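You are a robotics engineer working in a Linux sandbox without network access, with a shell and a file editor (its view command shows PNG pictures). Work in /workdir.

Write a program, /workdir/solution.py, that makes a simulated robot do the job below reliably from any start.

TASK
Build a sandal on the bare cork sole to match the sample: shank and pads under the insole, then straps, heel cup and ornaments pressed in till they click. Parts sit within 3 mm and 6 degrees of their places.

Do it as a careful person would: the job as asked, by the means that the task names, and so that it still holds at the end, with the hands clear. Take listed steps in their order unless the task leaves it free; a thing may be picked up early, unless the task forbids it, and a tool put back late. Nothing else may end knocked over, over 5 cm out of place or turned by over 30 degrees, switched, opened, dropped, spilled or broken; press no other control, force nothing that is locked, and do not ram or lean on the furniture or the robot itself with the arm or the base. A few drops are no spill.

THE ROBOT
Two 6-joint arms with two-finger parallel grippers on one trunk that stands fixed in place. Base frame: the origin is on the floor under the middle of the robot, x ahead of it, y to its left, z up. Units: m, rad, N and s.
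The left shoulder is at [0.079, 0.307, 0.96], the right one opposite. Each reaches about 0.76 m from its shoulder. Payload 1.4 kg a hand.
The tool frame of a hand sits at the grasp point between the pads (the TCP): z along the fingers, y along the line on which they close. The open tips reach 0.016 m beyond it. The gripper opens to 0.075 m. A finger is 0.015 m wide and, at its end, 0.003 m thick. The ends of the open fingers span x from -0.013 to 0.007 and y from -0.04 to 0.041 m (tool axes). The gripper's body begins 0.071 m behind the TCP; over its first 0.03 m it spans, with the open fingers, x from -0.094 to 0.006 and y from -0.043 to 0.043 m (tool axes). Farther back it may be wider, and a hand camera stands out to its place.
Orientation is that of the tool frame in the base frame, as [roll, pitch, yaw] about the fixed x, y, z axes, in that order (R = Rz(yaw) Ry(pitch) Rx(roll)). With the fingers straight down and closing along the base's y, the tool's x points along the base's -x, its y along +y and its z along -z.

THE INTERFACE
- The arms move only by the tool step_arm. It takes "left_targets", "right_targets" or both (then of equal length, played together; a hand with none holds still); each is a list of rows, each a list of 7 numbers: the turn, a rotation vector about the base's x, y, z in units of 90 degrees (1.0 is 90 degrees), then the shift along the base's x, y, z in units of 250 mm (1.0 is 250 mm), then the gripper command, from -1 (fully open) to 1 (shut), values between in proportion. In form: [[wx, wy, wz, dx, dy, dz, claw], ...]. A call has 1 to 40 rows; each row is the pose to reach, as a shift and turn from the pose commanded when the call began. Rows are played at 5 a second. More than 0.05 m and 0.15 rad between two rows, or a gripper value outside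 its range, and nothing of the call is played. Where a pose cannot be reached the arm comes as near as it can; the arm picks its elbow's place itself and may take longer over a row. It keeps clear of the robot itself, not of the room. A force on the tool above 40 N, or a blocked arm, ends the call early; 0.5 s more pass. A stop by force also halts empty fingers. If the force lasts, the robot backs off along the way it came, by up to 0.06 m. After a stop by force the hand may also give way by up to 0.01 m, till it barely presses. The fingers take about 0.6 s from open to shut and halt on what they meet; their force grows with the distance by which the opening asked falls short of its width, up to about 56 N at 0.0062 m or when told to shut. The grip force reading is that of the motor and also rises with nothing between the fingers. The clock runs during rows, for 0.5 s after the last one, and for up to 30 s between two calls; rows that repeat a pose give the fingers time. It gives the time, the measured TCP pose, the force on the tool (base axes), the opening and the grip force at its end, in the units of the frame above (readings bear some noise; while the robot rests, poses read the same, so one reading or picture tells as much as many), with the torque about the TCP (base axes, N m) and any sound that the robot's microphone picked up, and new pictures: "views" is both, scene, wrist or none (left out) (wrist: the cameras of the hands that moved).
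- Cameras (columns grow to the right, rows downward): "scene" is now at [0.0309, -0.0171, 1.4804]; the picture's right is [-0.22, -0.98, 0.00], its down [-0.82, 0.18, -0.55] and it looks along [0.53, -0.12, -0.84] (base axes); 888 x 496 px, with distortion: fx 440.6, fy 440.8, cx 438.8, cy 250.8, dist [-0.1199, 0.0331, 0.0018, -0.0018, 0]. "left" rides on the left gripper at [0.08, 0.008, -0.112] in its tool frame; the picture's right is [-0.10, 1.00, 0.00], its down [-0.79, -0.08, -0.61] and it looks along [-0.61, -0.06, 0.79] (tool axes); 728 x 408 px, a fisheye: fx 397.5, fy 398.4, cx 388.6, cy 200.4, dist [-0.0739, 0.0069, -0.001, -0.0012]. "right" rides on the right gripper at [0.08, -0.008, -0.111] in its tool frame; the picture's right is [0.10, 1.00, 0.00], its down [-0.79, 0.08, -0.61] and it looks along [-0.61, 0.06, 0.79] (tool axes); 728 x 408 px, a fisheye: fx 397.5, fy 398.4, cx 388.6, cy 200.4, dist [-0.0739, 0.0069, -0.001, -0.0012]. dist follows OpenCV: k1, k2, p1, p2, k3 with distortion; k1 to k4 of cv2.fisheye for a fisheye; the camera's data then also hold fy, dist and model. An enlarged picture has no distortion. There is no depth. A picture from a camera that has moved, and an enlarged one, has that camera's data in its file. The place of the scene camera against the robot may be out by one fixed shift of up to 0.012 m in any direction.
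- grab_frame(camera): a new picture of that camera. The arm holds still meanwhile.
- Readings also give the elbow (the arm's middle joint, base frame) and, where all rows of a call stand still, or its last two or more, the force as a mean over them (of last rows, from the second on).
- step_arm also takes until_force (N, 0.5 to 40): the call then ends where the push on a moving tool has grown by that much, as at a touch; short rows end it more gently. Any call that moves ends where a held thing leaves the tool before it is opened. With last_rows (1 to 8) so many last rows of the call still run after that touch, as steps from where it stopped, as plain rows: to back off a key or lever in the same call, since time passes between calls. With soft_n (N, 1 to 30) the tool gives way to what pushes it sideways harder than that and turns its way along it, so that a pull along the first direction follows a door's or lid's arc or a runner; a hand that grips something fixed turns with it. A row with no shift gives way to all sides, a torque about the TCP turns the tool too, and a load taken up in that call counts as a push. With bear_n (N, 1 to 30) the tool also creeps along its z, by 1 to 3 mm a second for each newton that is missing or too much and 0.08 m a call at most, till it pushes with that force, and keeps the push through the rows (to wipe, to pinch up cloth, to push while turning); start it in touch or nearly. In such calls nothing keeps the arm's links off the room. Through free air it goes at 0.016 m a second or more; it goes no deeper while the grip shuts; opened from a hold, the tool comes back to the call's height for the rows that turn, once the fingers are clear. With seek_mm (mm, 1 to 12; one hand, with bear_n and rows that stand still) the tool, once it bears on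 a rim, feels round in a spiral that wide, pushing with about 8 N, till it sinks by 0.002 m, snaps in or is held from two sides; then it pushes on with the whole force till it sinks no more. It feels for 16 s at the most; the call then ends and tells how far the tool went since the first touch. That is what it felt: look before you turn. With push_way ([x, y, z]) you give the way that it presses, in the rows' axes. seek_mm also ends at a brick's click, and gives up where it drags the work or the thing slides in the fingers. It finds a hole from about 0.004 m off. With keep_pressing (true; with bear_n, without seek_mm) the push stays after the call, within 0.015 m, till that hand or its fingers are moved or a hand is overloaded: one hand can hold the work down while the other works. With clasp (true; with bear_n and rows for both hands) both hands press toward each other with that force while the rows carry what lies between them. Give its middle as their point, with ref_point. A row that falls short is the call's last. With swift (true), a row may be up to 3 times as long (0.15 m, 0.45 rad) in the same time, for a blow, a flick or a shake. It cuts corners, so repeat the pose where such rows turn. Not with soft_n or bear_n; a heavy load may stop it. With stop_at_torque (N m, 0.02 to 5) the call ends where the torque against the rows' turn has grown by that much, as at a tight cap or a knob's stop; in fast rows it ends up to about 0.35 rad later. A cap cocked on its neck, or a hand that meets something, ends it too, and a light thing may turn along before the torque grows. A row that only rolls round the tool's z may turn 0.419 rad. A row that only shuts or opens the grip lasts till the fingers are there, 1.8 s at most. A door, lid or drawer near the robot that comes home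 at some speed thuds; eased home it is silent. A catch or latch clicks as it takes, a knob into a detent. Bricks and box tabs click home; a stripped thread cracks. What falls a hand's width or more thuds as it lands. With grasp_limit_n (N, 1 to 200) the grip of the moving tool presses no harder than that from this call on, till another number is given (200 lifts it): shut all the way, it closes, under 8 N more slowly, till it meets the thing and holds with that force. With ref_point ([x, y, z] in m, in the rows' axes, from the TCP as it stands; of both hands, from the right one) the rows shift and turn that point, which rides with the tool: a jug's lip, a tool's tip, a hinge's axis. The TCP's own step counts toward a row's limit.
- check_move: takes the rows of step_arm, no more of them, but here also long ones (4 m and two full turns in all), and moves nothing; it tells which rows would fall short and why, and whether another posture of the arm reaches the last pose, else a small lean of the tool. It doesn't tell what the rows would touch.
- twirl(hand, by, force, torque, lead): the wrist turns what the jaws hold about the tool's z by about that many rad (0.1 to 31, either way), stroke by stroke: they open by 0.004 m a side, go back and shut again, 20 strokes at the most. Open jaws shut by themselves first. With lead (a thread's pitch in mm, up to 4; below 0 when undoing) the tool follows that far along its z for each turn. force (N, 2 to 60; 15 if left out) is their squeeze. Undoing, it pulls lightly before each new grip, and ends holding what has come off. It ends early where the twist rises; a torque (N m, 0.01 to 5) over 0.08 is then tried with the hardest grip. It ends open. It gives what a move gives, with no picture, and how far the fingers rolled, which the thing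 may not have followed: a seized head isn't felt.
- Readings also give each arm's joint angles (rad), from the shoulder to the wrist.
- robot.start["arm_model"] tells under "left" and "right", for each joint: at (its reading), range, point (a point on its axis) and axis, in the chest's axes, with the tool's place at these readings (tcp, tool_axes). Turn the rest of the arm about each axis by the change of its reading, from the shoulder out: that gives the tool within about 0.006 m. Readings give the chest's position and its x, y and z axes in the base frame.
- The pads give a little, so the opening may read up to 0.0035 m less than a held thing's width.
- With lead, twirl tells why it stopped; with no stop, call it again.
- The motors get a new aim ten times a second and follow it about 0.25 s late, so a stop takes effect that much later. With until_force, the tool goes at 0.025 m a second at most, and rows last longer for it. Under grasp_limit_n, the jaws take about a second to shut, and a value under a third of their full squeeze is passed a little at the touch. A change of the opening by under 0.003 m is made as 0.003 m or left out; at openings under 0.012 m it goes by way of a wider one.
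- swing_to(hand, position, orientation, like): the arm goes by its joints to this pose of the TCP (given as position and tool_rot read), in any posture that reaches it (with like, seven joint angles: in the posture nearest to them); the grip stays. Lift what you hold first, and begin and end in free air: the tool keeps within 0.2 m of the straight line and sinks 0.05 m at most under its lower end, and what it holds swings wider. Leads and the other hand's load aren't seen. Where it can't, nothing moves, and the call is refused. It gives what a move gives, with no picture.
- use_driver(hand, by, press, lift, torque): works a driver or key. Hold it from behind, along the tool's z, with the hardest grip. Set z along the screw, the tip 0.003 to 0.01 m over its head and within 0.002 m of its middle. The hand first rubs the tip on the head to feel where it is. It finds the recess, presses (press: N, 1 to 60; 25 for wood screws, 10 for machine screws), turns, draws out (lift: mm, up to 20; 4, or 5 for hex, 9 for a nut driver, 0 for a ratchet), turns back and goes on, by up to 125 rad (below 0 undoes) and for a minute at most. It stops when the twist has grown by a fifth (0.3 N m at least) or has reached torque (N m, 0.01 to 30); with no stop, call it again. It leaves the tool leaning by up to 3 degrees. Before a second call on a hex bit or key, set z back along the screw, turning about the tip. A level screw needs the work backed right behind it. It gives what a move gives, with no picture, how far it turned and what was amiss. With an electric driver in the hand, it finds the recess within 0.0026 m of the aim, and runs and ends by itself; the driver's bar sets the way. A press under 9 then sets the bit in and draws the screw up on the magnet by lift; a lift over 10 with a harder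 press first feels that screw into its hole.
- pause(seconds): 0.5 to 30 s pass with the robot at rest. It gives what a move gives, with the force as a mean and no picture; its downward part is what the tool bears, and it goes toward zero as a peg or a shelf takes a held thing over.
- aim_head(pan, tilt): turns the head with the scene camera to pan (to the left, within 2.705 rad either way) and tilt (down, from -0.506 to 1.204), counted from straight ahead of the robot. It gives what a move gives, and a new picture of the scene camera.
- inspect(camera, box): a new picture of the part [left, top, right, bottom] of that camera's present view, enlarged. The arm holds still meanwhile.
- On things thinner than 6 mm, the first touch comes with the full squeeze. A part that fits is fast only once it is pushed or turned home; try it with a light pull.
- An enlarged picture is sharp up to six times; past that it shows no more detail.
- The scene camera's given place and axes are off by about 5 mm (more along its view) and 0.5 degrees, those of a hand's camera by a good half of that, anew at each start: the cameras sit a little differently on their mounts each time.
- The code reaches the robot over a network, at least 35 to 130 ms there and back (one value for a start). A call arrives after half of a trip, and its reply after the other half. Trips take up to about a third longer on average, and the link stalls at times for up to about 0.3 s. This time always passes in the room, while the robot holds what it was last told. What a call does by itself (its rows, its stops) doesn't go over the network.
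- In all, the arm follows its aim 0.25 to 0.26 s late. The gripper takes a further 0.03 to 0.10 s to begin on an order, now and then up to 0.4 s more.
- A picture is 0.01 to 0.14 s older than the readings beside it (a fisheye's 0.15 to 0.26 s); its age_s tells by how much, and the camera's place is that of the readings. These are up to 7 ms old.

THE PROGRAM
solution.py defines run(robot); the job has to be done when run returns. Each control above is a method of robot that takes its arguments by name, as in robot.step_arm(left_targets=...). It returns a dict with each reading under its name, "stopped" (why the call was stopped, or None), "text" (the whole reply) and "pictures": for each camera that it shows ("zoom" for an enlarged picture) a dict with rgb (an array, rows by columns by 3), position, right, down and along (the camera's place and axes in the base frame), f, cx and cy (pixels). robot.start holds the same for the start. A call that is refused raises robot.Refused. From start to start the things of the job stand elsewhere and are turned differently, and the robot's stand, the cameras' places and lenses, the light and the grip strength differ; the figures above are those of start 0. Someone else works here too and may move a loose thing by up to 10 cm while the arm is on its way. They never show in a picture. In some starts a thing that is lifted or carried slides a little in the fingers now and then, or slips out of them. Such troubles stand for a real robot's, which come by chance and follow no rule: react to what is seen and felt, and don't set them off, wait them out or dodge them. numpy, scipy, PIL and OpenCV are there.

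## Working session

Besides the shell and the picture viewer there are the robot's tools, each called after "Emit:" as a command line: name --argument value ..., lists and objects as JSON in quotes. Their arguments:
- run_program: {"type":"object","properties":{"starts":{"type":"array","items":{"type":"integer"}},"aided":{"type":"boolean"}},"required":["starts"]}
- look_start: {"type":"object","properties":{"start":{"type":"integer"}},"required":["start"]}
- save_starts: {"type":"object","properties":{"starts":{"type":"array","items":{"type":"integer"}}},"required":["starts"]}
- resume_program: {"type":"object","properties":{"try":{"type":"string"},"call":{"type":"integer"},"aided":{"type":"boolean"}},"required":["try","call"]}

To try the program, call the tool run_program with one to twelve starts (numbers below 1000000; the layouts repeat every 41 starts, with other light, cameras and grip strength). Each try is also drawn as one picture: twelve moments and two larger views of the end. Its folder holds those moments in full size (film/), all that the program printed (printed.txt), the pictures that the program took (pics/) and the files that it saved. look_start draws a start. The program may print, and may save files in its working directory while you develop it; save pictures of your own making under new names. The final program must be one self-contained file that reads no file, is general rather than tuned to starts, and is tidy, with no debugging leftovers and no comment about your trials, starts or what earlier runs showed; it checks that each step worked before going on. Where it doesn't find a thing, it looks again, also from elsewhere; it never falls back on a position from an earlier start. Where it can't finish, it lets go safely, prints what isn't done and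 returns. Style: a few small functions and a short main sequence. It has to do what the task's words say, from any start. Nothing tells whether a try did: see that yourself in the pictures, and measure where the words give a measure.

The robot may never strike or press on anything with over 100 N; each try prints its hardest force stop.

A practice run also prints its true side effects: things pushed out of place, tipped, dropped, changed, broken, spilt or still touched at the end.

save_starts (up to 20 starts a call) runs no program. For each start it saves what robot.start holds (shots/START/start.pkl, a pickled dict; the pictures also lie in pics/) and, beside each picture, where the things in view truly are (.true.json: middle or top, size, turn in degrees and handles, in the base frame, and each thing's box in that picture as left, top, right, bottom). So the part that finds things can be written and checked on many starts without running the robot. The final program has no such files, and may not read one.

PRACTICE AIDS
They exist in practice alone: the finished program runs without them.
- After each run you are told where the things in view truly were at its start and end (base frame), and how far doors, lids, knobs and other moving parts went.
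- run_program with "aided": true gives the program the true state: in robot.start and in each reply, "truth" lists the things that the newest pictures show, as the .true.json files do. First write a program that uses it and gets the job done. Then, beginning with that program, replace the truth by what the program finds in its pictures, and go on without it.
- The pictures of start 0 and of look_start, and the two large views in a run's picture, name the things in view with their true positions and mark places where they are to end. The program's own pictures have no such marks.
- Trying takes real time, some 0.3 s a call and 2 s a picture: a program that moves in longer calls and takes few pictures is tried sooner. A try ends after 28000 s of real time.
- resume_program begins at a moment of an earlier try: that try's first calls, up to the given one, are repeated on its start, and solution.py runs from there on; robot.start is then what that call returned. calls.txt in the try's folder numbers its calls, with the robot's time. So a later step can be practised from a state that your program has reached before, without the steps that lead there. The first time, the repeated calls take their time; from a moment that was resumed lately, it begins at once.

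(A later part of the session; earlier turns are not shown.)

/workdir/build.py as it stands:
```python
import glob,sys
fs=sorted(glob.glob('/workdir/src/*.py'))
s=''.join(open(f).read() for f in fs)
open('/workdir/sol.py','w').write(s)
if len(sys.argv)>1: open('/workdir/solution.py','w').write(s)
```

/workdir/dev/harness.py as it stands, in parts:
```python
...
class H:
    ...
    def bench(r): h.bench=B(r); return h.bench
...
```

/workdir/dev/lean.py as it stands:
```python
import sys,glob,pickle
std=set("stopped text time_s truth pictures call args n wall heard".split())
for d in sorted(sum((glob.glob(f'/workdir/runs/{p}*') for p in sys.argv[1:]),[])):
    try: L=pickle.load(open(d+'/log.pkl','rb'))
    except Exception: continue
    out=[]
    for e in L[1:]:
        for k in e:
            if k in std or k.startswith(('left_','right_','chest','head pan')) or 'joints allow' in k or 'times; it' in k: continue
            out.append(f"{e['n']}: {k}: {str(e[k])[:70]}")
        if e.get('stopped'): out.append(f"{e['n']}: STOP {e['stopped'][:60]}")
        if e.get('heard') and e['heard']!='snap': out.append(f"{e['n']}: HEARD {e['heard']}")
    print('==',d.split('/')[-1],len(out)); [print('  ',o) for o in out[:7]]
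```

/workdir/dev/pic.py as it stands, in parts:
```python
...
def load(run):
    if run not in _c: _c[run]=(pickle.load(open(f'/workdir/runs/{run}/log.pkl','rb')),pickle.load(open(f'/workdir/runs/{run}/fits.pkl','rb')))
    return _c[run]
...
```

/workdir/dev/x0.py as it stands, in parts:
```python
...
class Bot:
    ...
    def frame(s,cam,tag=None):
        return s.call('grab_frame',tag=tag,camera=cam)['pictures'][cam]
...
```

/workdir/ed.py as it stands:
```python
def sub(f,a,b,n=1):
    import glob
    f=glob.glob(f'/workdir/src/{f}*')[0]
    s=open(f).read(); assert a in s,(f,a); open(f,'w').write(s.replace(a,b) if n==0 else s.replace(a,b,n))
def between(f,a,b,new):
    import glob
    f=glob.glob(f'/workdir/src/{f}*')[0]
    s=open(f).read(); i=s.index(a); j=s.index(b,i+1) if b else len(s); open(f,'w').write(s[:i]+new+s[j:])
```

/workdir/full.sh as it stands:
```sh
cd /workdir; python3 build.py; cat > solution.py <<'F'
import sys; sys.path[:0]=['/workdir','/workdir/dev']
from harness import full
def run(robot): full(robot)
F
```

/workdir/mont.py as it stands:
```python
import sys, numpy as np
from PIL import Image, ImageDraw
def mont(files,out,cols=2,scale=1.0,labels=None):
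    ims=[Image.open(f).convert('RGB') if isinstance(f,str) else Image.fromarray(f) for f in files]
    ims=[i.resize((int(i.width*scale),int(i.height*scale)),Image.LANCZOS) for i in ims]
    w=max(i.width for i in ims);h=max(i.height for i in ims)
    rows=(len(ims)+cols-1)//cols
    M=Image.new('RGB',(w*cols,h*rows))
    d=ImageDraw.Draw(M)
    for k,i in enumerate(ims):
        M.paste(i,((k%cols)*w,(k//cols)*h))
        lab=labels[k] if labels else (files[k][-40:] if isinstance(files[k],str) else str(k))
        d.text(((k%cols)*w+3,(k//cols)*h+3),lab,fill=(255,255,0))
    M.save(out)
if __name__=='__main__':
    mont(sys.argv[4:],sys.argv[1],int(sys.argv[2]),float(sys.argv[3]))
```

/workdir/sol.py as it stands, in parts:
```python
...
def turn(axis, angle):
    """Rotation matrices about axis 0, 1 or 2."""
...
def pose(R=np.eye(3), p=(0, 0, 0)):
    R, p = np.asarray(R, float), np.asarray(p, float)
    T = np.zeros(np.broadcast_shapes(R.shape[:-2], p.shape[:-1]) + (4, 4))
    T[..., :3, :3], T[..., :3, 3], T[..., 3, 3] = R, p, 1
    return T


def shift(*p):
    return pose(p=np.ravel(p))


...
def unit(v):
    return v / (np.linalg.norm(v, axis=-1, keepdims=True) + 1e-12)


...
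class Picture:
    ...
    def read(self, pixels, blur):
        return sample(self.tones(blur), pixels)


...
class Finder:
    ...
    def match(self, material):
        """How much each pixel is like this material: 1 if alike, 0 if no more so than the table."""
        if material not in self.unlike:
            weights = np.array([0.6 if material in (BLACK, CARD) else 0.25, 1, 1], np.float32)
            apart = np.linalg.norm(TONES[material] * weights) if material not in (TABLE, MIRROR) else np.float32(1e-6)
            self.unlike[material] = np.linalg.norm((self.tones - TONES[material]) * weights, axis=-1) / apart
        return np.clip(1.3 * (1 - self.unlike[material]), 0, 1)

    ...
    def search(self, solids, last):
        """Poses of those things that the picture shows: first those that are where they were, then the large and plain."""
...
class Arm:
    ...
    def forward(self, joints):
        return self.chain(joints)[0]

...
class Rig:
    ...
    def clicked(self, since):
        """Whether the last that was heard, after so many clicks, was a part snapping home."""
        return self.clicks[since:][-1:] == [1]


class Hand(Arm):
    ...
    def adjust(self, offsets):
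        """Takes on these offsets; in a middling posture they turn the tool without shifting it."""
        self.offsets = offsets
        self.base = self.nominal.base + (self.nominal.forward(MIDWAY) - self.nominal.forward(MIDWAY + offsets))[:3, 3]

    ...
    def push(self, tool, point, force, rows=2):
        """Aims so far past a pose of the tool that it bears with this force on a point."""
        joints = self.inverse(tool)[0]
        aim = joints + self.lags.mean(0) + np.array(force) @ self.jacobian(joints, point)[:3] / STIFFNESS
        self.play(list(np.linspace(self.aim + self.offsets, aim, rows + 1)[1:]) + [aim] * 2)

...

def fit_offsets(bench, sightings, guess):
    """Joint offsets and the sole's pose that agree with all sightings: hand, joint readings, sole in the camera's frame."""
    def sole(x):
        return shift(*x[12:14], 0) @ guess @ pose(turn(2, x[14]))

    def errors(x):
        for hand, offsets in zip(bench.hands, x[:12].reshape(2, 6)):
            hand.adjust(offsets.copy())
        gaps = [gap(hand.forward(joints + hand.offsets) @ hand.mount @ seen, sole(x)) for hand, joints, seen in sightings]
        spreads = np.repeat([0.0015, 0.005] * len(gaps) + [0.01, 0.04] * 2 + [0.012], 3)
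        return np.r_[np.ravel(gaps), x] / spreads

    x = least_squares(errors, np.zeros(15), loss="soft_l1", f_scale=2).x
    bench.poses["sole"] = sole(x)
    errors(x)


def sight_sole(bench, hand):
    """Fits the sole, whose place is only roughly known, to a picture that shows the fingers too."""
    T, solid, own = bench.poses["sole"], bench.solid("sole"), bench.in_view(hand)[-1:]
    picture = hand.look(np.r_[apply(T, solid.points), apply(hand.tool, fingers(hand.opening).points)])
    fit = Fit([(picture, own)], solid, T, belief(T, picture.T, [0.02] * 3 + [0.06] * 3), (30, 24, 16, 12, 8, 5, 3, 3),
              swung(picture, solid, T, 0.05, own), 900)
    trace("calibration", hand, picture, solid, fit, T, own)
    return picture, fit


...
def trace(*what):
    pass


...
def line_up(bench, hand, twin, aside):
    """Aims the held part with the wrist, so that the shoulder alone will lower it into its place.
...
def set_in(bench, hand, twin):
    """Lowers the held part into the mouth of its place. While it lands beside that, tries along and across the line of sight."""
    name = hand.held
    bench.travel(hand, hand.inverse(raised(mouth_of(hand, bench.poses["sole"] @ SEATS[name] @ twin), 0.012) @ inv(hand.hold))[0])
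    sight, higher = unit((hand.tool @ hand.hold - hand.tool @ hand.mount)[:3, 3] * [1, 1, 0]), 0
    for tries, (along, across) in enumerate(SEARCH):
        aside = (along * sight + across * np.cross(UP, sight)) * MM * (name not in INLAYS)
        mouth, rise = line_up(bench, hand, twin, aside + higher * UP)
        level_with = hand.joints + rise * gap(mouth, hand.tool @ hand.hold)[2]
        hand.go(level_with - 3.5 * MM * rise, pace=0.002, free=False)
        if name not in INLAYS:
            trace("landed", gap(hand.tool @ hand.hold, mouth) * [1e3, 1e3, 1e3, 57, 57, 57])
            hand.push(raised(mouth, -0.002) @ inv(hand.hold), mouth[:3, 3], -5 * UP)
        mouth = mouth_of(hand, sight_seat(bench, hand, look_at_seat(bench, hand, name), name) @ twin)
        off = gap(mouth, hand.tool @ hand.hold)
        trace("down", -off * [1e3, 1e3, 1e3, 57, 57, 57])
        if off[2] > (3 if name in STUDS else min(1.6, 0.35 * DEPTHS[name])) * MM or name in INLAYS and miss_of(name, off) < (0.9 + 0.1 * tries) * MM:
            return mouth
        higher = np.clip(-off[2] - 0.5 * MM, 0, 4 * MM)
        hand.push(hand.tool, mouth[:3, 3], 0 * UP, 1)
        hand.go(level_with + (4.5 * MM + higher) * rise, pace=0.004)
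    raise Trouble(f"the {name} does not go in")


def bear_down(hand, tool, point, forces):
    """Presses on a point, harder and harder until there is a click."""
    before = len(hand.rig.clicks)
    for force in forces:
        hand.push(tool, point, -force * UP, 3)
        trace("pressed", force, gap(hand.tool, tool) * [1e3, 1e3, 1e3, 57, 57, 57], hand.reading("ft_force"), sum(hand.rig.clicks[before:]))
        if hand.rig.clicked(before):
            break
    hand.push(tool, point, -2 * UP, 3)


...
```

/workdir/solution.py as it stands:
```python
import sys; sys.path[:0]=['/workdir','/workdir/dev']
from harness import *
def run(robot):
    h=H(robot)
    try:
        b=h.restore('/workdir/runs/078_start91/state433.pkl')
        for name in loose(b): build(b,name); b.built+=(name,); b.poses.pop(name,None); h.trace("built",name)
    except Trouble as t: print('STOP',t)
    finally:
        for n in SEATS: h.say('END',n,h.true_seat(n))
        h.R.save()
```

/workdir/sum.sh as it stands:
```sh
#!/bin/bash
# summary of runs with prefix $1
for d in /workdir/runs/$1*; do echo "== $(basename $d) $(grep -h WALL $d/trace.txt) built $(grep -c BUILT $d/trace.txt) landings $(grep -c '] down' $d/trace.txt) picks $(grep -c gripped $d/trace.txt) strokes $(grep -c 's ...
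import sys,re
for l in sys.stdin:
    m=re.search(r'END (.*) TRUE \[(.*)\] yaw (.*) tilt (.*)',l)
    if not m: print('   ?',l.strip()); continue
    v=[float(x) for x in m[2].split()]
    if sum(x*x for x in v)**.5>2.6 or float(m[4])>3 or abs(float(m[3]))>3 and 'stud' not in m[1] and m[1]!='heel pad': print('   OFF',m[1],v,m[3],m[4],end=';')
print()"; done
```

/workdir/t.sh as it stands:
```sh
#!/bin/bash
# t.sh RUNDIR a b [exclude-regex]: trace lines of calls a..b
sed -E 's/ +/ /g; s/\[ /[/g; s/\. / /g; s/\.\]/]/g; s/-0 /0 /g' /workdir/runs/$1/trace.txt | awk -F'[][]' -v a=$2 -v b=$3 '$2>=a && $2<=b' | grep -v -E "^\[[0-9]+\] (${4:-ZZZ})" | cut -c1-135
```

```bash
cd /workdir && python3 - <<'E'
import pickle
L=pickle.load(open('runs/079_start91/log.pkl','rb'))
print(type(L),len(L)); e=L[133]; print(type(e), e.keys() if isinstance(e,dict) else [type(x) for x in e])
E
./t.sh 079_start91 130 146 "XX" | cut -c1-125; python3 mont.py v/m.png 3 0.6 $(ls runs/079_start91/f0247_* | head -3)
```

```text
<class 'list'> 620
<class 'dict'> dict_keys(['stopped', 'text', 'time_s', 'left_position', 'left_tool_rot', 'left_ft_force', 'left_moment', 'left_width', 'left_finger_force', 'left_joint angles', 'left_elbow', 'right_position', 'right_tool_rot', 'right_ft_force', 'right_moment', 'right_width', 'right_finger_force', 'right_joint angles', 'right_elbow', "right joints allow a turn about the tool's z of", 'chest position', 'chest axes', 'head pan, tilt', 'truth', 'pictures', 'call', 'args', 'n', 'wall'])
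[130] sole r q 0.75 n 617 [0.7 0.2 1.1 0.2 -0.1 0 ]
[130] carrier r q 0.87 n 369 [-0.2 0.1 0.2 0.1 0.6 0.3]
[130] home 0.8220031136481577
[130] part small stud r q 0.82 n 334 [0.3 -0.1 0.2 0.1 0.4 0.1]
[130] unseated 0.5050963877433866 TRUE [0.1 0.2 1.4] yaw -18.0 tilt 0
[132] sole r q 0.76 n 590 [1 -0.1 0 0 -0.1 -0.2]
[132] carrier r q 0.86 n 356 [-0.4 0 0.4 0.1 0.6 0.3]
[133] over [-0.6 -0.7 6.9 -2.4 1.6 -3 ] [-0.6 0 -0.8]
[135] pressed 12 [0.5 2.4 -11.6 0.2 0.4 0.3] [2.8, 1.6, 7.2] 0 TRUE [0 0.1 1.4] yaw -17.0 tilt 1
[137] pressed 19 [4.9 4.7 -8.4 0.8 -0.7 -0.1] [0.1, -0.1, -0.5] 0 TRUE [1 0.1 1.4] yaw -17.0 tilt 0
[139] pressed 24 [5.4 4.7 -8.6 1.2 -0.9 0 ] [0.6, 1.6, 0.3] 0 TRUE [1 0.1 1.4] yaw -17.0 tilt 0
[141] pressed 28 [11.5 -8.4 -10.1 -0.5 -2 -1.8] [1.6, -0.1, 0.1] 0 TRUE [0 0.1 1.4] yaw -17.0 tilt 0
[143] pressed 32 [-7 -22 -33.1 -3.8 2.7 -2 ] [1.1, 0.8, 1.6] 0 TRUE [-1 0.1 1.4] yaw -18.0 tilt 0
[145] pressed 35 [-6.8 -21.3 -33.4 -3.8 2.3 -1.9] [-0.7, -0.5, 2.7] 0 TRUE [-1 0.1 1.4] yaw -18.0 tilt 0
```

View /workdir/v/m.png

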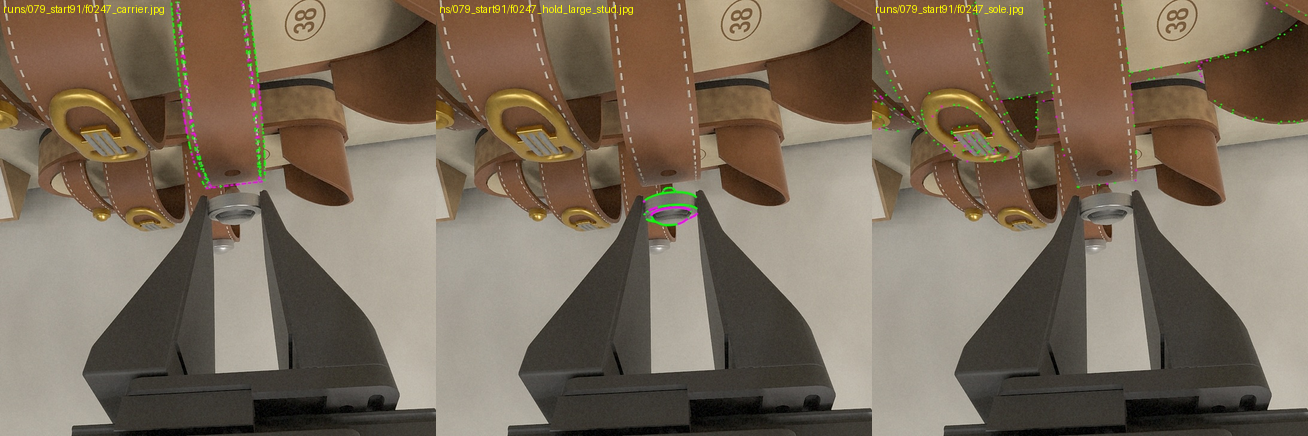

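```bash
cd /workdir && python3 - <<'E'
import pickle,re
L=pickle.load(open('runs/079_start91/log.pkl','rb'))
for e in L:
    if e.get('n') in list(range(133,146))+list(range(188,195))+list(range(612,619)):
        t=[l for l in e['text'].split('\n') if not re.match(r'(left|right)_|time_s|chest|head|right joints|left joints',l)]
        print(e['n'],e['call'],e['stopped'],e['right_position'],e['right_ft_force'],e['right_joint angles'][3],' '.join(t)[:170])
E
grep -n "STIFFNESS\b" src/50_arm.py | head -2; sed -n 1,60p src/50_arm.py
```

```text
133 step_arm None [0.5277, -0.0411, 0.8317] [-0.3, 0.1, 0.5] 1.403 
134 step_arm None [0.532, -0.038, 0.8259] [0.6, -0.7, 0.8] 1.407 
135 step_arm None [0.5287, -0.0379, 0.8132] [2.8, 1.6, 7.2] 1.408 
136 step_arm stopped in row 5 (right hand): the arm was blocked (hand on something outside); the commanded pose is now the measured one [0.5349, -0.0339, 0.8172] [1.0, -0.1, 0.4] 1.407 stops so far: 1 stopped in row 5 (right hand): the arm was blocked (hand on something outside); the commanded pose is now the measured one
137 swing_to None [0.5331, -0.0355, 0.8163] [0.1, -0.1, -0.5] 1.405 stops so far: 1
138 step_arm stopped in row 8 (right hand): the arm was blocked (hand on something outside); the commanded pose is now the measured one [0.5331, -0.0361, 0.815] [1.3, 0.9, 0.4] 1.415 stops so far: 2 stopped in row 8 (right hand): the arm was blocked (hand on something outside); the commanded pose is now the measured one
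139 swing_to None [0.5336, -0.0355, 0.816] [0.6, 1.6, 0.3] 1.415 stops so far: 2
140 step_arm stopped in row 8 (right hand): the arm was blocked (hand on something outside); the commanded pose is now the measured one [0.5383, -0.048, 0.8135] [1.7, 0.4, 1.0] 1.424 stops so far: 3 stopped in row 8 (right hand): the arm was blocked (hand on something outside); the commanded pose is now the measured one
141 swing_to None [0.5398, -0.0485, 0.8147] [1.6, -0.1, 0.1] 1.424 stops so far: 3
142 step_arm stopped in row 7 (right hand): the force on the tool passed its limit at 40 N (the readings are from after the stop); the commanded pose is now the measured one [0.5202, -0.0617, 0.7911] [1.0, -0.9, 2.3] 1.443 stops so far: 4, the hardest at 40 N stopped in row 7 (right hand): the force on the tool passed its limit at 40 N (the readings are from after the stop); the commanded p
143 swing_to None [0.5215, -0.0625, 0.7922] [1.1, 0.8, 1.6] 1.442 stops so far: 4, the hardest at 40 N
144 step_arm stopped in row 8 (right hand): the arm was blocked (hand on something outside); the commanded pose is now the measured one [0.521, -0.0618, 0.791] [-0.5, -1.3, 6.8] 1.45 stops so far: 5, the hardest at 40 N stopped in row 8 (right hand): the arm was blocked (hand on something outside); the commanded pose is now the measured one
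145 swing_to None [0.5217, -0.0618, 0.7919] [-0.7, -0.5, 2.7] 1.449 stops so far: 5, the hardest at 40 N
188 step_arm None [0.5274, 0.0027, 0.8403] [-2.6, -1.0, 0.9] 1.389 stops so far: 5, the hardest at 40 N
189 step_arm None [0.5234, 0.0025, 0.8362] [0.1, -0.4, 11.1] 1.391 stops so far: 5, the hardest at 40 N
190 step_arm stopped in row 5 (right hand): the arm was blocked (hand on something outside); the commanded pose is now the measured one [0.5293, 0.0044, 0.8405] [1.5, 0.8, 0.4] 1.377 stops so far: 6, the hardest at 40 N stopped in row 5 (right hand): the arm was blocked (hand on something outside); the commanded pose is now the measured one
191 swing_to None [0.5294, 0.0024, 0.8401] [-2.8, -2.0, -0.3] 1.375 stops so far: 6, the hardest at 40 N
192 step_arm stopped in row 8 (right hand): the arm was blocked (hand on something outside); the commanded pose is now the measured one [0.5295, 0.0036, 0.8387] [0.0, 0.1, 0.5] 1.388 heard: snap stops so far: 7, the hardest at 40 N stopped in row 8 (right hand): the arm was blocked (hand on something outside); the commanded pose is now the measured on
193 swing_to None [0.5296, 0.0035, 0.8391] [-1.9, -0.4, 0.4] 1.386 stops so far: 7, the hardest at 40 N
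194 step_arm None [0.5288, 0.003, 0.8384] [1.3, -0.3, 0.7] 1.388 stops so far: 7, the hardest at 40 N
612 step_arm None [0.524, 0.0553, 0.8704] [1.3, 2.3, 0.2] 1.309 stops so far: 7, the hardest at 40 N
613 step_arm None [0.5267, 0.0557, 0.8661] [-0.5, -0.9, 0.1] 1.309 stops so far: 7, the hardest at 40 N
614 step_arm stopped in row 5 (right hand): the arm was blocked (hand on something outside); the commanded pose is now the measured one [0.5295, 0.0581, 0.8683] [-0.4, 1.0, 1.3] 1.304 stops so far: 8, the hardest at 40 N stopped in row 5 (right hand): the arm was blocked (hand on something outside); the commanded pose is now the measured one
615 swing_to None [0.5276, 0.0569, 0.8667] [-2.5, -0.6, -0.3] 1.304 stops so far: 8, the hardest at 40 N
616 step_arm stopped in row 8 (right hand): the arm was blocked (hand on something outside); the commanded pose is now the measured one [0.5128, 0.0607, 0.8541] [-1.1, -0.6, 4.6] 1.3 heard: snap stops so far: 9, the hardest at 40 N stopped in row 8 (right hand): the arm was blocked (hand on something outside); the commanded pose is now the measured on
617 swing_to None [0.5128, 0.0608, 0.8548] [-0.8, -0.8, 2.5] 1.3 stops so far: 9, the hardest at 40 N
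618 step_arm None [0.5144, 0.0588, 0.8549] [-1.4, 0.7, 2.2] 1.3 stops so far: 9, the hardest at 40 N
9:STIFFNESS = np.array([80, 80, 80, 10, 10, 10.0])
188:        aim = joints + self.lags.mean(0) + np.array(force) @ self.jacobian(joints, point)[:3] / STIFFNESS


# ---------------------------------------------------------------- the arms

UPPER_ARM, FOREARM, FOREARM_BEND, WRIST = 0.264, np.hypot(0.245, 0.06), np.arctan2(0.06, 0.245), 0.074
WRIST_TO_TCP = np.array([0.044, 0, 0.1663])
JOINT_LIMITS = np.array([[-1.7, -1.536, 0.035, -1.536, -1.536, -2.059], [1.7, 2.059, 3.054, 1.536, 1.536, 2.059]])
LAGS = np.outer([-1, 1], [5, 15, 10, 8, 8, 6]) * 1e-3
STIFFNESS = np.array([80, 80, 80, 10, 10, 10.0])
TUCKED = np.array([0, -0.55, 2.0, 1.45, 0, 0])
MIDWAY = np.array([0, 0.53, 1.55, 1.05, 0, 0])
OPEN = 75
CLICKS = {"snap": 1, "pop": -1}


class Trouble(Exception):
    """A step did not go as planned."""


class Missing(Trouble):
    """A thing was looked for everywhere in vain."""


MISHAPS = (Trouble, ValueError, IndexError, cv2.error)


class Arm:
    """Joints: base yaw, shoulder, elbow, wrist pitch, wrist yaw and roll."""

    def __init__(self, side):
        self.side, self.outward = side, 1 if side == "left" else -1
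        self.base = np.array([0.06, 0.3 * self.outward, 0.96])

    def chain(self, joints):
        """The tool's pose, and a point on each joint's axis, and those axes."""
        yaw, shoulder, elbow, pitch, swing, roll = np.moveaxis(joints, -1, 0)
        heading, slope = turn(2, yaw), shoulder + elbow - np.pi / 2
        rises = np.stack([0 * yaw, np.pi / 2 - shoulder, FOREARM_BEND - slope, -slope - pitch], -1)[..., None]
        links = (np.cos(rises) * heading[..., None, :, 0] + np.sin(rises) * UP) * [[0.02], [UPPER_ARM], [FOREARM], [WRIST]]
        points = self.base + np.concatenate([0 * links[..., :1, :], links, 0 * links[..., :1, :]], -2).cumsum(-2)
        pitched = heading @ turn(1, slope + pitch)
        R = pitched @ turn(2, swing) @ turn(0, roll) @ turn(1, np.pi / 2)
        axes = np.stack([heading[..., 2], *[heading[..., 1]] * 3, pitched[..., 2], R[..., 2]], -2)
        return pose(R, points[..., 5, :] + R @ WRIST_TO_TCP), points, axes

    def forward(self, joints):
        return self.chain(joints)[0]

    def jacobian(self, joints, point):
        _, points, axes = self.chain(joints)
        return np.c_[np.cross(axes, point - points), axes].T

    def inverse(self, T):
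        """Joints for a pose of the tool, and by how much they keep from their limits and the elbow from being straight."""
        R = T[..., :3, :3]
        x, y, z = np.moveaxis(T[..., :3, 3] - R @ WRIST_TO_TCP - self.base, -1, 0)
        yaw = np.arctan2(y, x)
        M = turn(2, -yaw) @ R @ turn(1, -np.pi / 2)
        down = np.arctan2(-M[..., 2, 0], M[..., 0, 0])
        r, z = np.hypot(x, y) - 0.02 - WRIST * np.cos(down), z + WRIST * np.sin(down)
```

```bash
cd /workdir && python3 - <<'E'
import glob,re,numpy as np
rows=[];n=0;seqs=0
for d in sorted(glob.glob('/workdir/runs/0[67][0-9]_*')):
    try: T=open(d+'/trace.txt').read().split('\n')
    except Exception: continue
    cur=None;over=None;last=None
    for l in T:
        m=re.search(r'gripped (\D+) \d',l)
        if m: cur=m[1]
        m=re.search(r'\] over .*\] \[([-\d. ]+)\]',l)
        if m: over=np.array(m[1].split(),float); seqs+=1
        m=re.search(r'^\[(\d+)\] pressed (\d+) \[([-\d. ]+)\] \[([-\d., ]+)\] (-?\d)',l)
        if m:
            v=np.array(m[3].split(),float); f=int(m[2]); F=float(m[4].split(',')[2]); n+=1
            rows.append((d.split('/')[-1],int(m[1]),cur,f,v[:3],F,int(m[5]),over))
print(n,seqs)
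for kind,sel in (('fingertip',lambda c:c in('small stud','large stud','buckle')),('held',lambda c:c not in('small stud','large stud','buckle'))):
  for f in (12,19,24,28,32,35):
    R=[r for r in rows if sel(r[2]) and r[3]==f]
    if R:
        s=np.array([np.hypot(*r[4][:2]) for r in R]); z=np.array([-r[4][2] for r in R])
        print(kind,f,len(R),'side',np.percentile(s,[50,90,97,100]).round(1),'sink',np.percentile(z,[50,90,97,100]).round(1),'clicks',sum(r[6]>0 for r in R),'cut',sum(r[5]<0.4*f for r in R))
for r in rows:
    if r[2] in('small stud','large stud','buckle') and (np.hypot(*r[4][:2])>5+.15*r[3] or -r[4][2]>4+.4*r[3]): print(r)
E
```

```text
678 106
fingertip 12 106 side [1.3 2.4 2.7 4.2] sink [ 0.7  1.9  2.2 11.6] clicks 0 cut 1
fingertip 19 106 side [ 2.   4.2  6.7 14.1] sink [ 2.4  4.9  7.3 12.4] clicks 71 cut 9
fingertip 24 35 side [2.4 6.2 7.1 7.8] sink [ 2.8  7.7  8.6 13.4] clicks 32 cut 7
fingertip 28 3 side [ 6.  12.6 13.7 14.2] sink [10.1 14.4 15.2 15.5] clicks 0 cut 1
fingertip 32 3 side [ 5.7 19.6 22.  23.1] sink [16.  29.7 32.1 33.1] clicks 0 cut 1
fingertip 35 3 side [ 5.1 18.9 21.3 22.4] sink [20.6 30.8 32.6 33.4] clicks 0 cut 2
held 12 141 side [1.1 1.9 2.5 3.4] sink [0.2 1.2 1.8 2.6] clicks 0 cut 0
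held 19 141 side [1.7 3.4 5.1 5.4] sink [1.6 3.5 4.5 5.5] clicks 21 cut 0
held 24 120 side [2.  5.4 6.9 8.1] sink [3.2 6.1 7.8 9.2] clicks 103 cut 1
held 28 17 side [3.  5.  5.5 5.6] sink [5.4 7.6 8.5 9.3] clicks 14 cut 0
held 32 3 side [3.9 5.5 5.8 5.9] sink [11.2 12.7 13.  13.1] clicks 1 cut 0
('075_start93', 688, 'large stud', 19, array([  7.9,  -2.1, -12.4]), 13.0, 0, array([-0.,  0., -1.]))
('075_start93', 690, 'large stud', 28, array([  5.6,  -2.2, -15.5]), 20.6, 0, array([-0.,  0., -1.]))
('075_start93', 692, 'large stud', 35, array([  4.2,  -2.9, -20.6]), 25.6, 0, array([-0.,  0., -1.]))
('076_start102', 401, 'small stud', 19, array([-8.3, -2.9, -7.4]), 15.8, 1, array([-0.4,  0. , -0.9]))
('079_start91', 135, 'small stud', 12, array([  0.5,   2.4, -11.6]), 7.2, 0, array([-0.6,  0. , -0.8]))
('079_start91', 141, 'small stud', 28, array([ 11.5,  -8.4, -10.1]), 0.1, 0, array([-0.6,  0. , -0.8]))
('079_start91', 143, 'small stud', 32, array([ -7. , -22. , -33.1]), 1.6, 0, array([-0.6,  0. , -0.8]))
('079_start91', 145, 'small stud', 35, array([ -6.8, -21.3, -33.4]), 2.7, 0, array([-0.6,  0. , -0.8]))
('079_start91', 617, 'large stud', 19, array([-12.1,   7.2,  -9. ]), 2.5, 1, array([-0.7,  0. , -0.7]))
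```

```bash
cd /workdir && python3 - <<'E'
from ed import *
sub('85_','''    sight, higher = unit((hand.tool @ hand.hold - hand.tool @ hand.mount)[:3, 3] * [1, 1, 0]), 0
''','''    sight, higher, drift = unit((hand.tool @ hand.hold - hand.tool @ hand.mount)[:3, 3] * [1, 1, 0]), 0, 0
''')
sub('85_','line_up(bench, hand, twin, aside + higher * UP)','line_up(bench, hand, twin, aside - drift + higher * UP)')
sub('85_','''        higher = np.clip(-off[2] - 0.5 * MM, 0, 4 * MM)
''','''        higher = np.clip(-off[2] - 0.5 * MM, 0, 4 * MM)
        drift = drift - np.clip(off[:3] + aside, -1.5 * MM, 1.5 * MM) * [1, 1, 0] / min(tries + 3, 5)
''')
sub('85_','''"""Presses on a point, harder and harder until there is a click."""''','''"""Presses on a point, harder and harder until there is a click or the fingers slide off."""''')
sub('85_','''        if hand.rig.clicked(before):
            break
    hand.push(tool, point, -2 * UP, 3)''','''        if hand.rig.clicked(before) or np.linalg.norm(gap(hand.tool, tool)[:3]) > (5 + 0.4 * force) * MM:
            break
    hand.push(tool, point, -2 * UP, 3)''')
between('70_','def fit_offsets(','def sight_sole(','''def fit_offsets(bench, sightings, guess):
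    """Joint offsets and the sole's pose that agree with all sightings: hand, joint readings, sole in the camera's frame."""
    def adopt(x):
        for hand, offsets in zip(bench.hands, x[:12].reshape(2, 6)):
            hand.adjust(offsets.copy())
        bench.poses["sole"] = shift(*x[12:14], 0) @ guess @ pose(turn(2, x[14]))

    def errors(x):
        adopt(x)
        gaps = [gap(hand.forward(joints + hand.offsets) @ hand.mount @ seen, bench.poses["sole"])
                for hand, joints, seen in sightings]
        spreads = np.repeat([0.0015, 0.005] * len(gaps) + [0.01, 0.04] * 2 + [0.012], 3)
        return np.r_[np.ravel(gaps), x] / spreads

    adopt(least_squares(errors, np.zeros(15), loss="soft_l1", f_scale=2).x)


''')
E
./full.sh; cp -r src bak/src_079
```

```text
(no output)
```

Emit:
run_program --starts '[104,105,106,107,108,109,110,111]' --aided true

```text
start 104: the program ran to its end; ended at 1285 s after 624 calls; force stops 0; side effects: none; picture: runs/080_start104/film.png
truly, at the start (base frame, m): cork sole middle [0.476, -0.041, 0.757], turned -179.0 degrees; shoe shank middle [0.475, 0.174, 0.755], turned 179.0 degrees; heel pad middle [0.624, 0.209, 0.744], turned -51.0 degrees; forefoot pad middle [0.533, 0.343, 0.744], turned 133.0 degrees; leather insole middle [0.365, 0.264, 0.756], turned -175.0 degrees; heel cup middle [0.38, -0.149, 0.763], turned 86.0 degrees; toe strap middle [0.522, -0.46, 0.749], turned -1.0 degrees; wide strap middle [0.338, 0.011, 0.757], turned -147.0 degrees; instep strap middle [0.375, -0.334, 0.753], turned -124.0 degrees; small dome stud middle [0.32, -0.134, 0.747], turned -16.0 degrees; sandal buckle middle [0.572, -0.375, 0.762], turned 180.0 degrees; large dome stud middle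 [0.516, -0.323, 0.747], turned -89.0 degrees; insole rest middle [0.366, 0.266, 0.747], turned -85.0 degrees; shank block middle [0.475, 0.174, 0.746], turned -91.0 degrees; finished sandal middle [0.604, -0.043, 0.795], turned 176.0 degrees; ornament stand middle [0.535, -0.375, 0.749], turned -90.0 degrees
truly, at the end (base frame, m): cork sole middle [0.475, -0.041, 0.757], turned -179.0 degrees; shoe shank middle [0.477, -0.024, 0.768], turned -180.0 degrees; forefoot pad middle [0.475, -0.095, 0.766], turned 0.0 degrees; leather insole middle [0.475, -0.041, 0.773], turned -179.0 degrees; heel cup middle [0.475, 0.059, 0.793], turned -180.0 degrees; toe strap middle [0.474, -0.115, 0.782], turned 1.0 degrees; wide strap middle [0.477, -0.071, 0.791], turned 0.0 degrees; instep strap middle [0.477, -0.019, 0.802], turned -179.0 degrees; small dome stud middle [0.474, -0.115, 0.802], turned -107.0 degrees; sandal buckle middle [0.477, -0.071, 0.818], turned -179.0 degrees; large dome stud middle [0.477, -0.019, 0.842], turned -39.0 degrees; insole rest middle [0.366, 0.266, 0.747], turned -85.0 degrees
instep strap: the instep strap is not where it was

start 105: the program ran to its end; ended at 1226 s after 582 calls; force stops 0; side effects: none; picture: runs/080_start105/film.png
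truly, at the start (base frame, m): cork sole middle [0.419, -0.086, 0.757], turned 180.0 degrees; shoe shank middle [0.408, 0.267, 0.755], turned -149.0 degrees; heel pad middle [0.578, 0.152, 0.744], turned 167.0 degrees; forefoot pad middle [0.467, 0.155, 0.744], turned -175.0 degrees; leather insole middle [0.302, 0.192, 0.756], turned 175.0 degrees; heel cup middle [0.281, -0.267, 0.763], turned 167.0 degrees; toe strap middle [0.307, -0.054, 0.749], turned -172.0 degrees; wide strap middle [0.297, -0.184, 0.757], turned -23.0 degrees; instep strap middle [0.292, -0.383, 0.753], turned -33.0 degrees; small dome stud middle [0.525, -0.416, 0.747], turned 3.0 degrees; sandal buckle middle [0.565, -0.354, 0.762], turned 175.0 degrees; large dome stud middle [0.384, -0.348, 0.747], turned -102.0 degrees; insole rest middle [0.303, 0.193, 0.747], turned -95.0 degrees; shank block middle [0.408, 0.267, 0.746], turned -59.0 degrees; ornament stand middle [0.527, -0.351, 0.749], turned -95.0 degrees; sample sign middle [0.59, -0.255, 0.765], turned -90.0 degrees
truly, at the end (base frame, m): cork sole middle [0.418, -0.086, 0.757], turned 179.0 degrees; shoe shank middle [0.419, -0.068, 0.768], turned 180.0 degrees; heel pad middle [0.419, 0.005, 0.766], turned -177.0 degrees; forefoot pad middle [0.417, -0.139, 0.766], turned 180.0 degrees; leather insole middle [0.417, -0.085, 0.773], turned 179.0 degrees; heel cup middle [0.419, 0.014, 0.793], turned 179.0 degrees; toe strap middle [0.415, -0.159, 0.782], turned 180.0 degrees; wide strap middle [0.419, -0.116, 0.791], turned -1.0 degrees; instep strap middle [0.42, -0.064, 0.802], turned 179.0 degrees; small dome stud middle [0.415, -0.159, 0.802], turned 16.0 degrees; sandal buckle middle [0.419, -0.116, 0.818], turned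 179.0 degrees; large dome stud middle [0.42, -0.064, 0.842], turned -102.0 degrees; insole rest middle [0.303, 0.193, 0.747], turned -95.0 degrees; shank block middle [0.408, 0.267, 0.746], turned -59.0 degrees
toe strap: the toe strap is not where it was
toe strap: the toe strap is not where it was

start 106: the program ran to its end; ended at 1263 s after 632 calls; force stops 0; side effects: none; picture: runs/080_start106/film.png
truly, at the start (base frame, m): cork sole middle [0.467, -0.037, 0.757], turned -179.0 degrees; shoe shank middle [0.49, 0.174, 0.755], turned -173.0 degrees; heel pad middle [0.615, 0.291, 0.744], turned -12.0 degrees; forefoot pad middle [0.629, 0.217, 0.744], turned 41.0 degrees; leather insole middle [0.352, 0.301, 0.756], turned -172.0 degrees; heel cup middle [0.621, -0.473, 0.763], turned 108.0 degrees; toe strap middle [0.471, -0.295, 0.749], turned -148.0 degrees; wide strap middle [0.332, -0.164, 0.757], turned -85.0 degrees; instep strap middle [0.348, -0.453, 0.753], turned -48.0 degrees; small dome stud middle [0.547, -0.239, 0.747], turned -121.0 degrees; sandal buckle middle [0.572, -0.375, 0.762], turned 180.0 degrees; large dome stud middle [0.556, -0.479, 0.747], turned -87.0 degrees; shank block middle [0.49, 0.174, 0.746], turned -83.0 degrees; ornament stand middle [0.535, -0.375, 0.749], turned -90.0 degrees; insole rest middle [0.353, 0.302, 0.747], turned -82.0 degrees; sample sign middle [0.64, -0.255, 0.765], turned -90.0 degrees
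truly, at the end (base frame, m): cork sole middle [0.467, -0.038, 0.757], turned -179.0 degrees; shoe shank middle [0.468, -0.02, 0.768], turned -178.0 degrees; leather insole middle [0.466, -0.037, 0.773], turned -179.0 degrees; heel cup middle [0.465, 0.062, 0.793], turned -179.0 degrees; toe strap middle [0.466, -0.112, 0.782], turned -179.0 degrees; wide strap middle [0.469, -0.068, 0.791], turned -179.0 degrees; instep strap middle [0.468, -0.016, 0.802], turned 1.0 degrees; small dome stud middle [0.466, -0.112, 0.802], turned -106.0 degrees; sandal buckle middle [0.469, -0.068, 0.818], turned -179.0 degrees; large dome stud middle [0.468, -0.016, 0.842], turned -55.0 degrees; insole rest middle [0.353, 0.302, 0.747], turned -82.0 degrees
toe strap: the toe strap is not where it was
toe strap: the toe strap is not where it was

start 107: the program ran to its end; ended at 1023 s after 503 calls; force stops 0; side effects: none; picture: runs/080_start107/film.png
truly, at the start (base frame, m): cork sole middle [0.396, -0.022, 0.757], turned 172.0 degrees; shoe shank middle [0.479, 0.252, 0.755], turned 177.0 degrees; heel pad middle [0.596, 0.267, 0.744], turned -115.0 degrees; forefoot pad middle [0.4, 0.161, 0.744], turned -54.0 degrees; leather insole middle [0.304, 0.281, 0.756], turned 175.0 degrees; heel cup middle [0.508, -0.294, 0.763], turned -18.0 degrees; toe strap middle [0.272, -0.177, 0.749], turned 95.0 degrees; wide strap middle [0.365, -0.315, 0.767], turned 178.0 degrees; instep strap middle [0.358, -0.413, 0.753], turned -125.0 degrees; small dome stud middle [0.379, -0.199, 0.747], turned -115.0 degrees; sandal buckle middle [0.555, -0.376, 0.762], turned -178.0 degrees; large dome stud middle [0.453, -0.447, 0.747], turned 147.0 degrees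; insole rest middle [0.305, 0.282, 0.747], turned -95.0 degrees; sample sign middle [0.59, -0.255, 0.765], turned -90.0 degrees; ornament stand middle [0.518, -0.377, 0.749], turned -88.0 degrees; shank block middle [0.479, 0.252, 0.746], turned -93.0 degrees
truly, at the end (base frame, m): cork sole middle [0.396, -0.022, 0.757], turned 172.0 degrees; shoe shank middle [0.401, -0.006, 0.768], turned 172.0 degrees; forefoot pad middle [0.388, -0.075, 0.766], turned -9.0 degrees; leather insole middle [0.396, -0.023, 0.773], turned 172.0 degrees; heel cup middle [0.411, 0.076, 0.793], turned 172.0 degrees; toe strap middle [0.383, -0.095, 0.782], turned -8.0 degrees; wide strap middle [0.393, -0.052, 0.791], turned 172.0 degrees; instep strap middle [0.401, -0.001, 0.802], turned 172.0 degrees; small dome stud middle [0.383, -0.095, 0.802], turned -77.0 degrees; sandal buckle middle [0.393, -0.052, 0.818], turned 172.0 degrees; large dome stud middle [0.401, -0.001, 0.842], turned -145.0 degrees; insole rest middle [0.305, 0.282, 0.747], turned -95.0 degrees
instep strap: the instep strap is not where it was

start 108: the program ran to its end; ended at 1078 s after 517 calls; force stops 0; side effects: none; picture: runs/080_start108/film.png
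truly, at the start (base frame, m): cork sole middle [0.427, 0.106, 0.757], turned -174.0 degrees; shoe shank middle [0.488, 0.318, 0.755], turned -178.0 degrees; heel pad middle [0.372, 0.464, 0.744], turned 177.0 degrees; forefoot pad middle [0.292, 0.188, 0.744], turned -59.0 degrees; leather insole middle [0.287, 0.398, 0.756], turned 180.0 degrees; heel cup middle [0.387, -0.334, 0.763], turned -99.0 degrees; toe strap middle [0.284, 0.097, 0.749], turned -170.0 degrees; wide strap middle [0.269, -0.329, 0.757], turned -127.0 degrees; instep strap middle [0.344, -0.177, 0.753], turned -139.0 degrees; small dome stud middle [0.299, -0.042, 0.747], turned -147.0 degrees; sandal buckle middle [0.533, -0.211, 0.762], turned -177.0 degrees; large dome stud middle [0.288, -0.005, 0.747], turned 136.0 degrees; insole rest middle [0.288, 0.4, 0.747], turned -90.0 degrees; shank block middle [0.488, 0.318, 0.746], turned -88.0 degrees; ornament stand middle [0.495, -0.213, 0.749], turned -87.0 degrees; sample sign middle [0.59, -0.105, 0.765], turned -90.0 degrees
truly, at the end (base frame, m): cork sole middle [0.427, 0.107, 0.757], turned -175.0 degrees; shoe shank middle [0.426, 0.124, 0.768], turned 5.0 degrees; heel pad middle [0.418, 0.196, 0.766], turned -174.0 degrees; forefoot pad middle [0.431, 0.054, 0.766], turned 6.0 degrees; leather insole middle [0.427, 0.106, 0.773], turned -174.0 degrees; heel cup middle [0.418, 0.206, 0.793], turned -175.0 degrees; toe strap middle [0.431, 0.033, 0.782], turned -174.0 degrees; wide strap middle [0.431, 0.077, 0.791], turned -174.0 degrees; instep strap middle [0.426, 0.129, 0.802], turned 5.0 degrees; small dome stud middle [0.431, 0.033, 0.802], turned -52.0 degrees; sandal buckle middle [0.431, 0.077, 0.818], turned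 -175.0 degrees; large dome stud middle [0.426, 0.129, 0.842], turned -141.0 degrees; insole rest middle [0.288, 0.4, 0.747], turned -90.0 degrees; vacuum flask middle [0.35, -0.67, 1.086], turned 0.0 degrees
wide strap: the wide strap is not where it was

start 109: the program ran to its end; ended at 1708 s after 805 calls; force stops 0; side effects: none; picture: runs/080_start109/film.png
truly, at the start (base frame, m): cork sole middle [0.515, 0.22, 0.757], turned 93.0 degrees; shoe shank middle [0.665, 0.427, 0.755], turned 156.0 degrees; heel pad middle [0.57, 0.363, 0.744], turned 93.0 degrees; forefoot pad middle [0.633, 0.338, 0.744], turned -86.0 degrees; leather insole middle [0.463, 0.441, 0.756], turned -176.0 degrees; heel cup middle [0.505, 0.072, 0.763], turned -29.0 degrees; toe strap middle [0.411, 0.103, 0.749], turned 113.0 degrees; wide strap middle [0.492, -0.316, 0.757], turned 125.0 degrees; instep strap middle [0.449, -0.152, 0.753], turned -33.0 degrees; small dome stud middle [0.581, -0.251, 0.747], turned 87.0 degrees; sandal buckle middle [0.73, -0.157, 0.762], turned 174.0 degrees; large dome stud middle [0.545, -0.063, 0.747], turned -81.0 degrees; vacuum flask middle [0.5, -0.62, 1.086], turned 0.0 degrees; insole rest middle [0.464, 0.442, 0.747], turned -86.0 degrees; mug middle [0.46, -0.78, 1.007], turned 150.0 degrees
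truly, at the end (base frame, m): cork sole middle [0.513, 0.22, 0.757], turned 92.0 degrees; heel pad middle [0.603, 0.222, 0.766], turned 63.0 degrees; forefoot pad middle [0.459, 0.219, 0.766], turned -88.0 degrees; leather insole middle [0.513, 0.22, 0.773], turned 92.0 degrees; heel cup middle [0.613, 0.222, 0.793], turned 91.0 degrees; toe strap middle [0.439, 0.22, 0.782], turned 92.0 degrees; wide strap middle [0.483, 0.218, 0.791], turned 91.0 degrees; instep strap middle [0.535, 0.219, 0.802], turned 92.0 degrees; small dome stud middle [0.439, 0.22, 0.802], turned -9.0 degrees; sandal buckle middle [0.483, 0.218, 0.818], turned 92.0 degrees; large dome stud middle [0.535, 0.219, 0.842], turned -179.0 degrees; vacuum flask middle [0.5, -0.62, 1.086], turned 0.0 degrees
shank: something is in the way of the fingers
shank: the hand does not get to the shank
shank: something is in the way of the fingers

start 110: the program ran to its end; ended at 1225 s after 609 calls; force stops 0; side effects: none; picture: runs/080_start110/film.png
truly, at the start (base frame, m): cork sole middle [0.425, 0.084, 0.757], turned -180.0 degrees; shoe shank middle [0.443, 0.339, 0.755], turned -163.0 degrees; heel pad middle [0.39, 0.452, 0.744], turned -158.0 degrees; forefoot pad middle [0.32, 0.107, 0.744], turned -142.0 degrees; leather insole middle [0.294, 0.335, 0.756], turned 176.0 degrees; heel cup middle [0.434, -0.113, 0.763], turned 138.0 degrees; toe strap middle [0.305, -0.027, 0.749], turned 15.0 degrees; wide strap middle [0.308, -0.135, 0.757], turned -36.0 degrees; instep strap middle [0.304, -0.271, 0.753], turned 71.0 degrees; small dome stud middle [0.368, -0.378, 0.747], turned -78.0 degrees; sandal buckle middle [0.525, -0.256, 0.762], turned 177.0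 degrees; large dome stud middle [0.482, -0.351, 0.747], turned -1.0 degrees; ornament stand middle [0.488, -0.254, 0.749], turned -93.0 degrees; insole rest middle [0.295, 0.336, 0.747], turned -94.0 degrees; sample sign middle [0.59, -0.155, 0.765], turned -90.0 degrees; finished sandal middle [0.56, 0.097, 0.795], turned 176.0 degrees
truly, at the end (base frame, m): cork sole middle [0.425, 0.084, 0.757], turned 180.0 degrees; shoe shank middle [0.426, 0.101, 0.768], turned 180.0 degrees; heel pad middle [0.426, 0.173, 0.766], turned 159.0 degrees; forefoot pad middle [0.424, 0.03, 0.766], turned 179.0 degrees; leather insole middle [0.425, 0.083, 0.773], turned 180.0 degrees; heel cup middle [0.426, 0.183, 0.793], turned 180.0 degrees; toe strap middle [0.422, 0.01, 0.782], turned 180.0 degrees; wide strap middle [0.426, 0.054, 0.791], turned 180.0 degrees; instep strap middle [0.427, 0.106, 0.802], turned 180.0 degrees; small dome stud middle [0.422, 0.01, 0.802], turned -69.0 degrees; sandal buckle middle [0.426, 0.054, 0.818], turned 179.0 degrees; large dome stud middle [0.427, 0.106, 0.842], turned 13.0 degrees; insole rest middle [0.295, 0.336, 0.747], turned -94.0 degrees; vacuum flask middle [0.35, -0.72, 1.086], turned 0.0 degrees; shank block middle [0.443, 0.339, 0.746], turned -73.0 degrees
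small stud: the fingers missed the small stud

start 111: the program ran to its end; ended at 1065 s after 520 calls; force stops 0; side effects: none; picture: runs/080_start111/film.png
truly, at the start (base frame, m): cork sole middle [0.51, 0.039, 0.757], turned -169.0 degrees; shoe shank middle [0.523, 0.362, 0.755], turned -163.0 degrees; heel pad middle [0.627, 0.383, 0.744], turned 7.0 degrees; forefoot pad middle [0.488, 0.223, 0.744], turned 46.0 degrees; leather insole middle [0.407, 0.398, 0.756], turned -171.0 degrees; heel cup middle [0.353, -0.288, 0.763], turned -153.0 degrees; toe strap middle [0.434, -0.171, 0.749], turned -65.0 degrees; wide strap middle [0.583, -0.193, 0.757], turned 49.0 degrees; instep strap middle [0.473, -0.339, 0.753], turned 155.0 degrees; small dome stud middle [0.455, -0.251, 0.747], turned -94.0 degrees; sandal buckle middle [0.664, -0.302, 0.762], turned 169.0 degrees; large dome stud middle [0.397, -0.017, 0.747], turned -94.0 degrees; insole rest middle [0.407, 0.399, 0.747], turned -81.0 degrees; shank block middle [0.523, 0.362, 0.746], turned -73.0 degrees; finished sandal middle [0.656, 0.052, 0.795], turned 177.0 degrees; ornament stand middle [0.627, -0.295, 0.749], turned -101.0 degrees
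truly, at the end (base frame, m): cork sole middle [0.506, 0.037, 0.757], turned -171.0 degrees; shoe shank middle [0.506, 0.054, 0.768], turned -171.0 degrees; forefoot pad middle [0.514, -0.016, 0.766], turned 9.0 degrees; leather insole middle [0.507, 0.037, 0.773], turned -171.0 degrees; heel cup middle [0.492, 0.135, 0.793], turned -171.0 degrees; toe strap middle [0.515, -0.037, 0.782], turned 9.0 degrees; wide strap middle [0.513, 0.008, 0.791], turned 9.0 degrees; instep strap middle [0.505, 0.059, 0.802], turned -171.0 degrees; small dome stud middle [0.515, -0.037, 0.802], turned -132.0 degrees; sandal buckle middle [0.513, 0.008, 0.818], turned -171.0 degrees; large dome stud middle [0.505, 0.059, 0.842], turned -71.0 degrees; insole rest middle [0.407, 0.399, 0.747], turned -81.0 degrees; vacuum flask middle [0.45, -0.72, 1.086], turned 0.0 degrees
toe strap: the toe strap is not where it was
wide strap: the wide strap is not where it was
```

```bash
cd /workdir; ./sum.sh 080 | cut -c1-220; python3 dev/lean.py 080 | grep -v "so far" | cut -c1-200 | head -20
```

```text
== 080_start104 [624] WALL 1485 MB 522 built 11 landings 15 picks 18 strokes 2
[390] TROUBLE the instep strap is not where it was

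== 080_start105 [582] WALL 1355 MB 476 built 11 landings 13 picks 20 strokes 0
[226] TROUBLE the toe strap is not where it was
[273] TROUBLE the toe strap is not where it was

== 080_start106 [632] WALL 1501 MB 503 built 11 landings 13 picks 18 strokes 2
[231] TROUBLE the toe strap is not where it was
[262] TROUBLE the toe strap is not where it was

== 080_start107 [503] WALL 1247 MB 467 built 11 landings 14 picks 15 strokes 0
[284] TROUBLE the instep strap is not where it was

== 080_start108 [517] WALL 1428 MB 480 built 11 landings 13 picks 16 strokes 0
[241] TROUBLE the wide strap is not where it was

== 080_start109 [805] WALL 1787 MB 491 built 11 landings 17 picks 20 strokes 4
[81] TROUBLE something is in the way of the fingers
[98] TROUBLE the hand does not get to the shank
[111] TROUBLE something is in the way of the fingers

== 080_start110 [609] WALL 1468 MB 502 built 11 landings 18 picks 18 strokes 1
[459] TROUBLE the fingers missed the small stud

== 080_start111 [520] WALL 1297 MB 507 built 11 landings 14 picks 16 strokes 0
[215] TROUBLE the toe strap is not where it was
[265] TROUBLE the wide strap is not where it was

== 080_start104 0
== 080_start105 0
== 080_start106 0
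== 080_start107 0
== 080_start108 0
== 080_start109 165
   598: stopped in row 5 (left hand): the arm was blocked; the commanded pose is now the measured one
   598: STOP stopped in row 5 (left hand): the arm was blocked; the comma
== 080_start110 1
   293: right hand out of reach, approached as far as the arm can: row 3 (row 3: the arm would meet the robot's body; short by 0.005 m an
== 080_start111 38
   475: stopped in row 5 (right hand): the arm was blocked (hand on something outside); the commanded pose is
   475: STOP stopped in row 5 (right hand): the arm was blocked (hand on 
```

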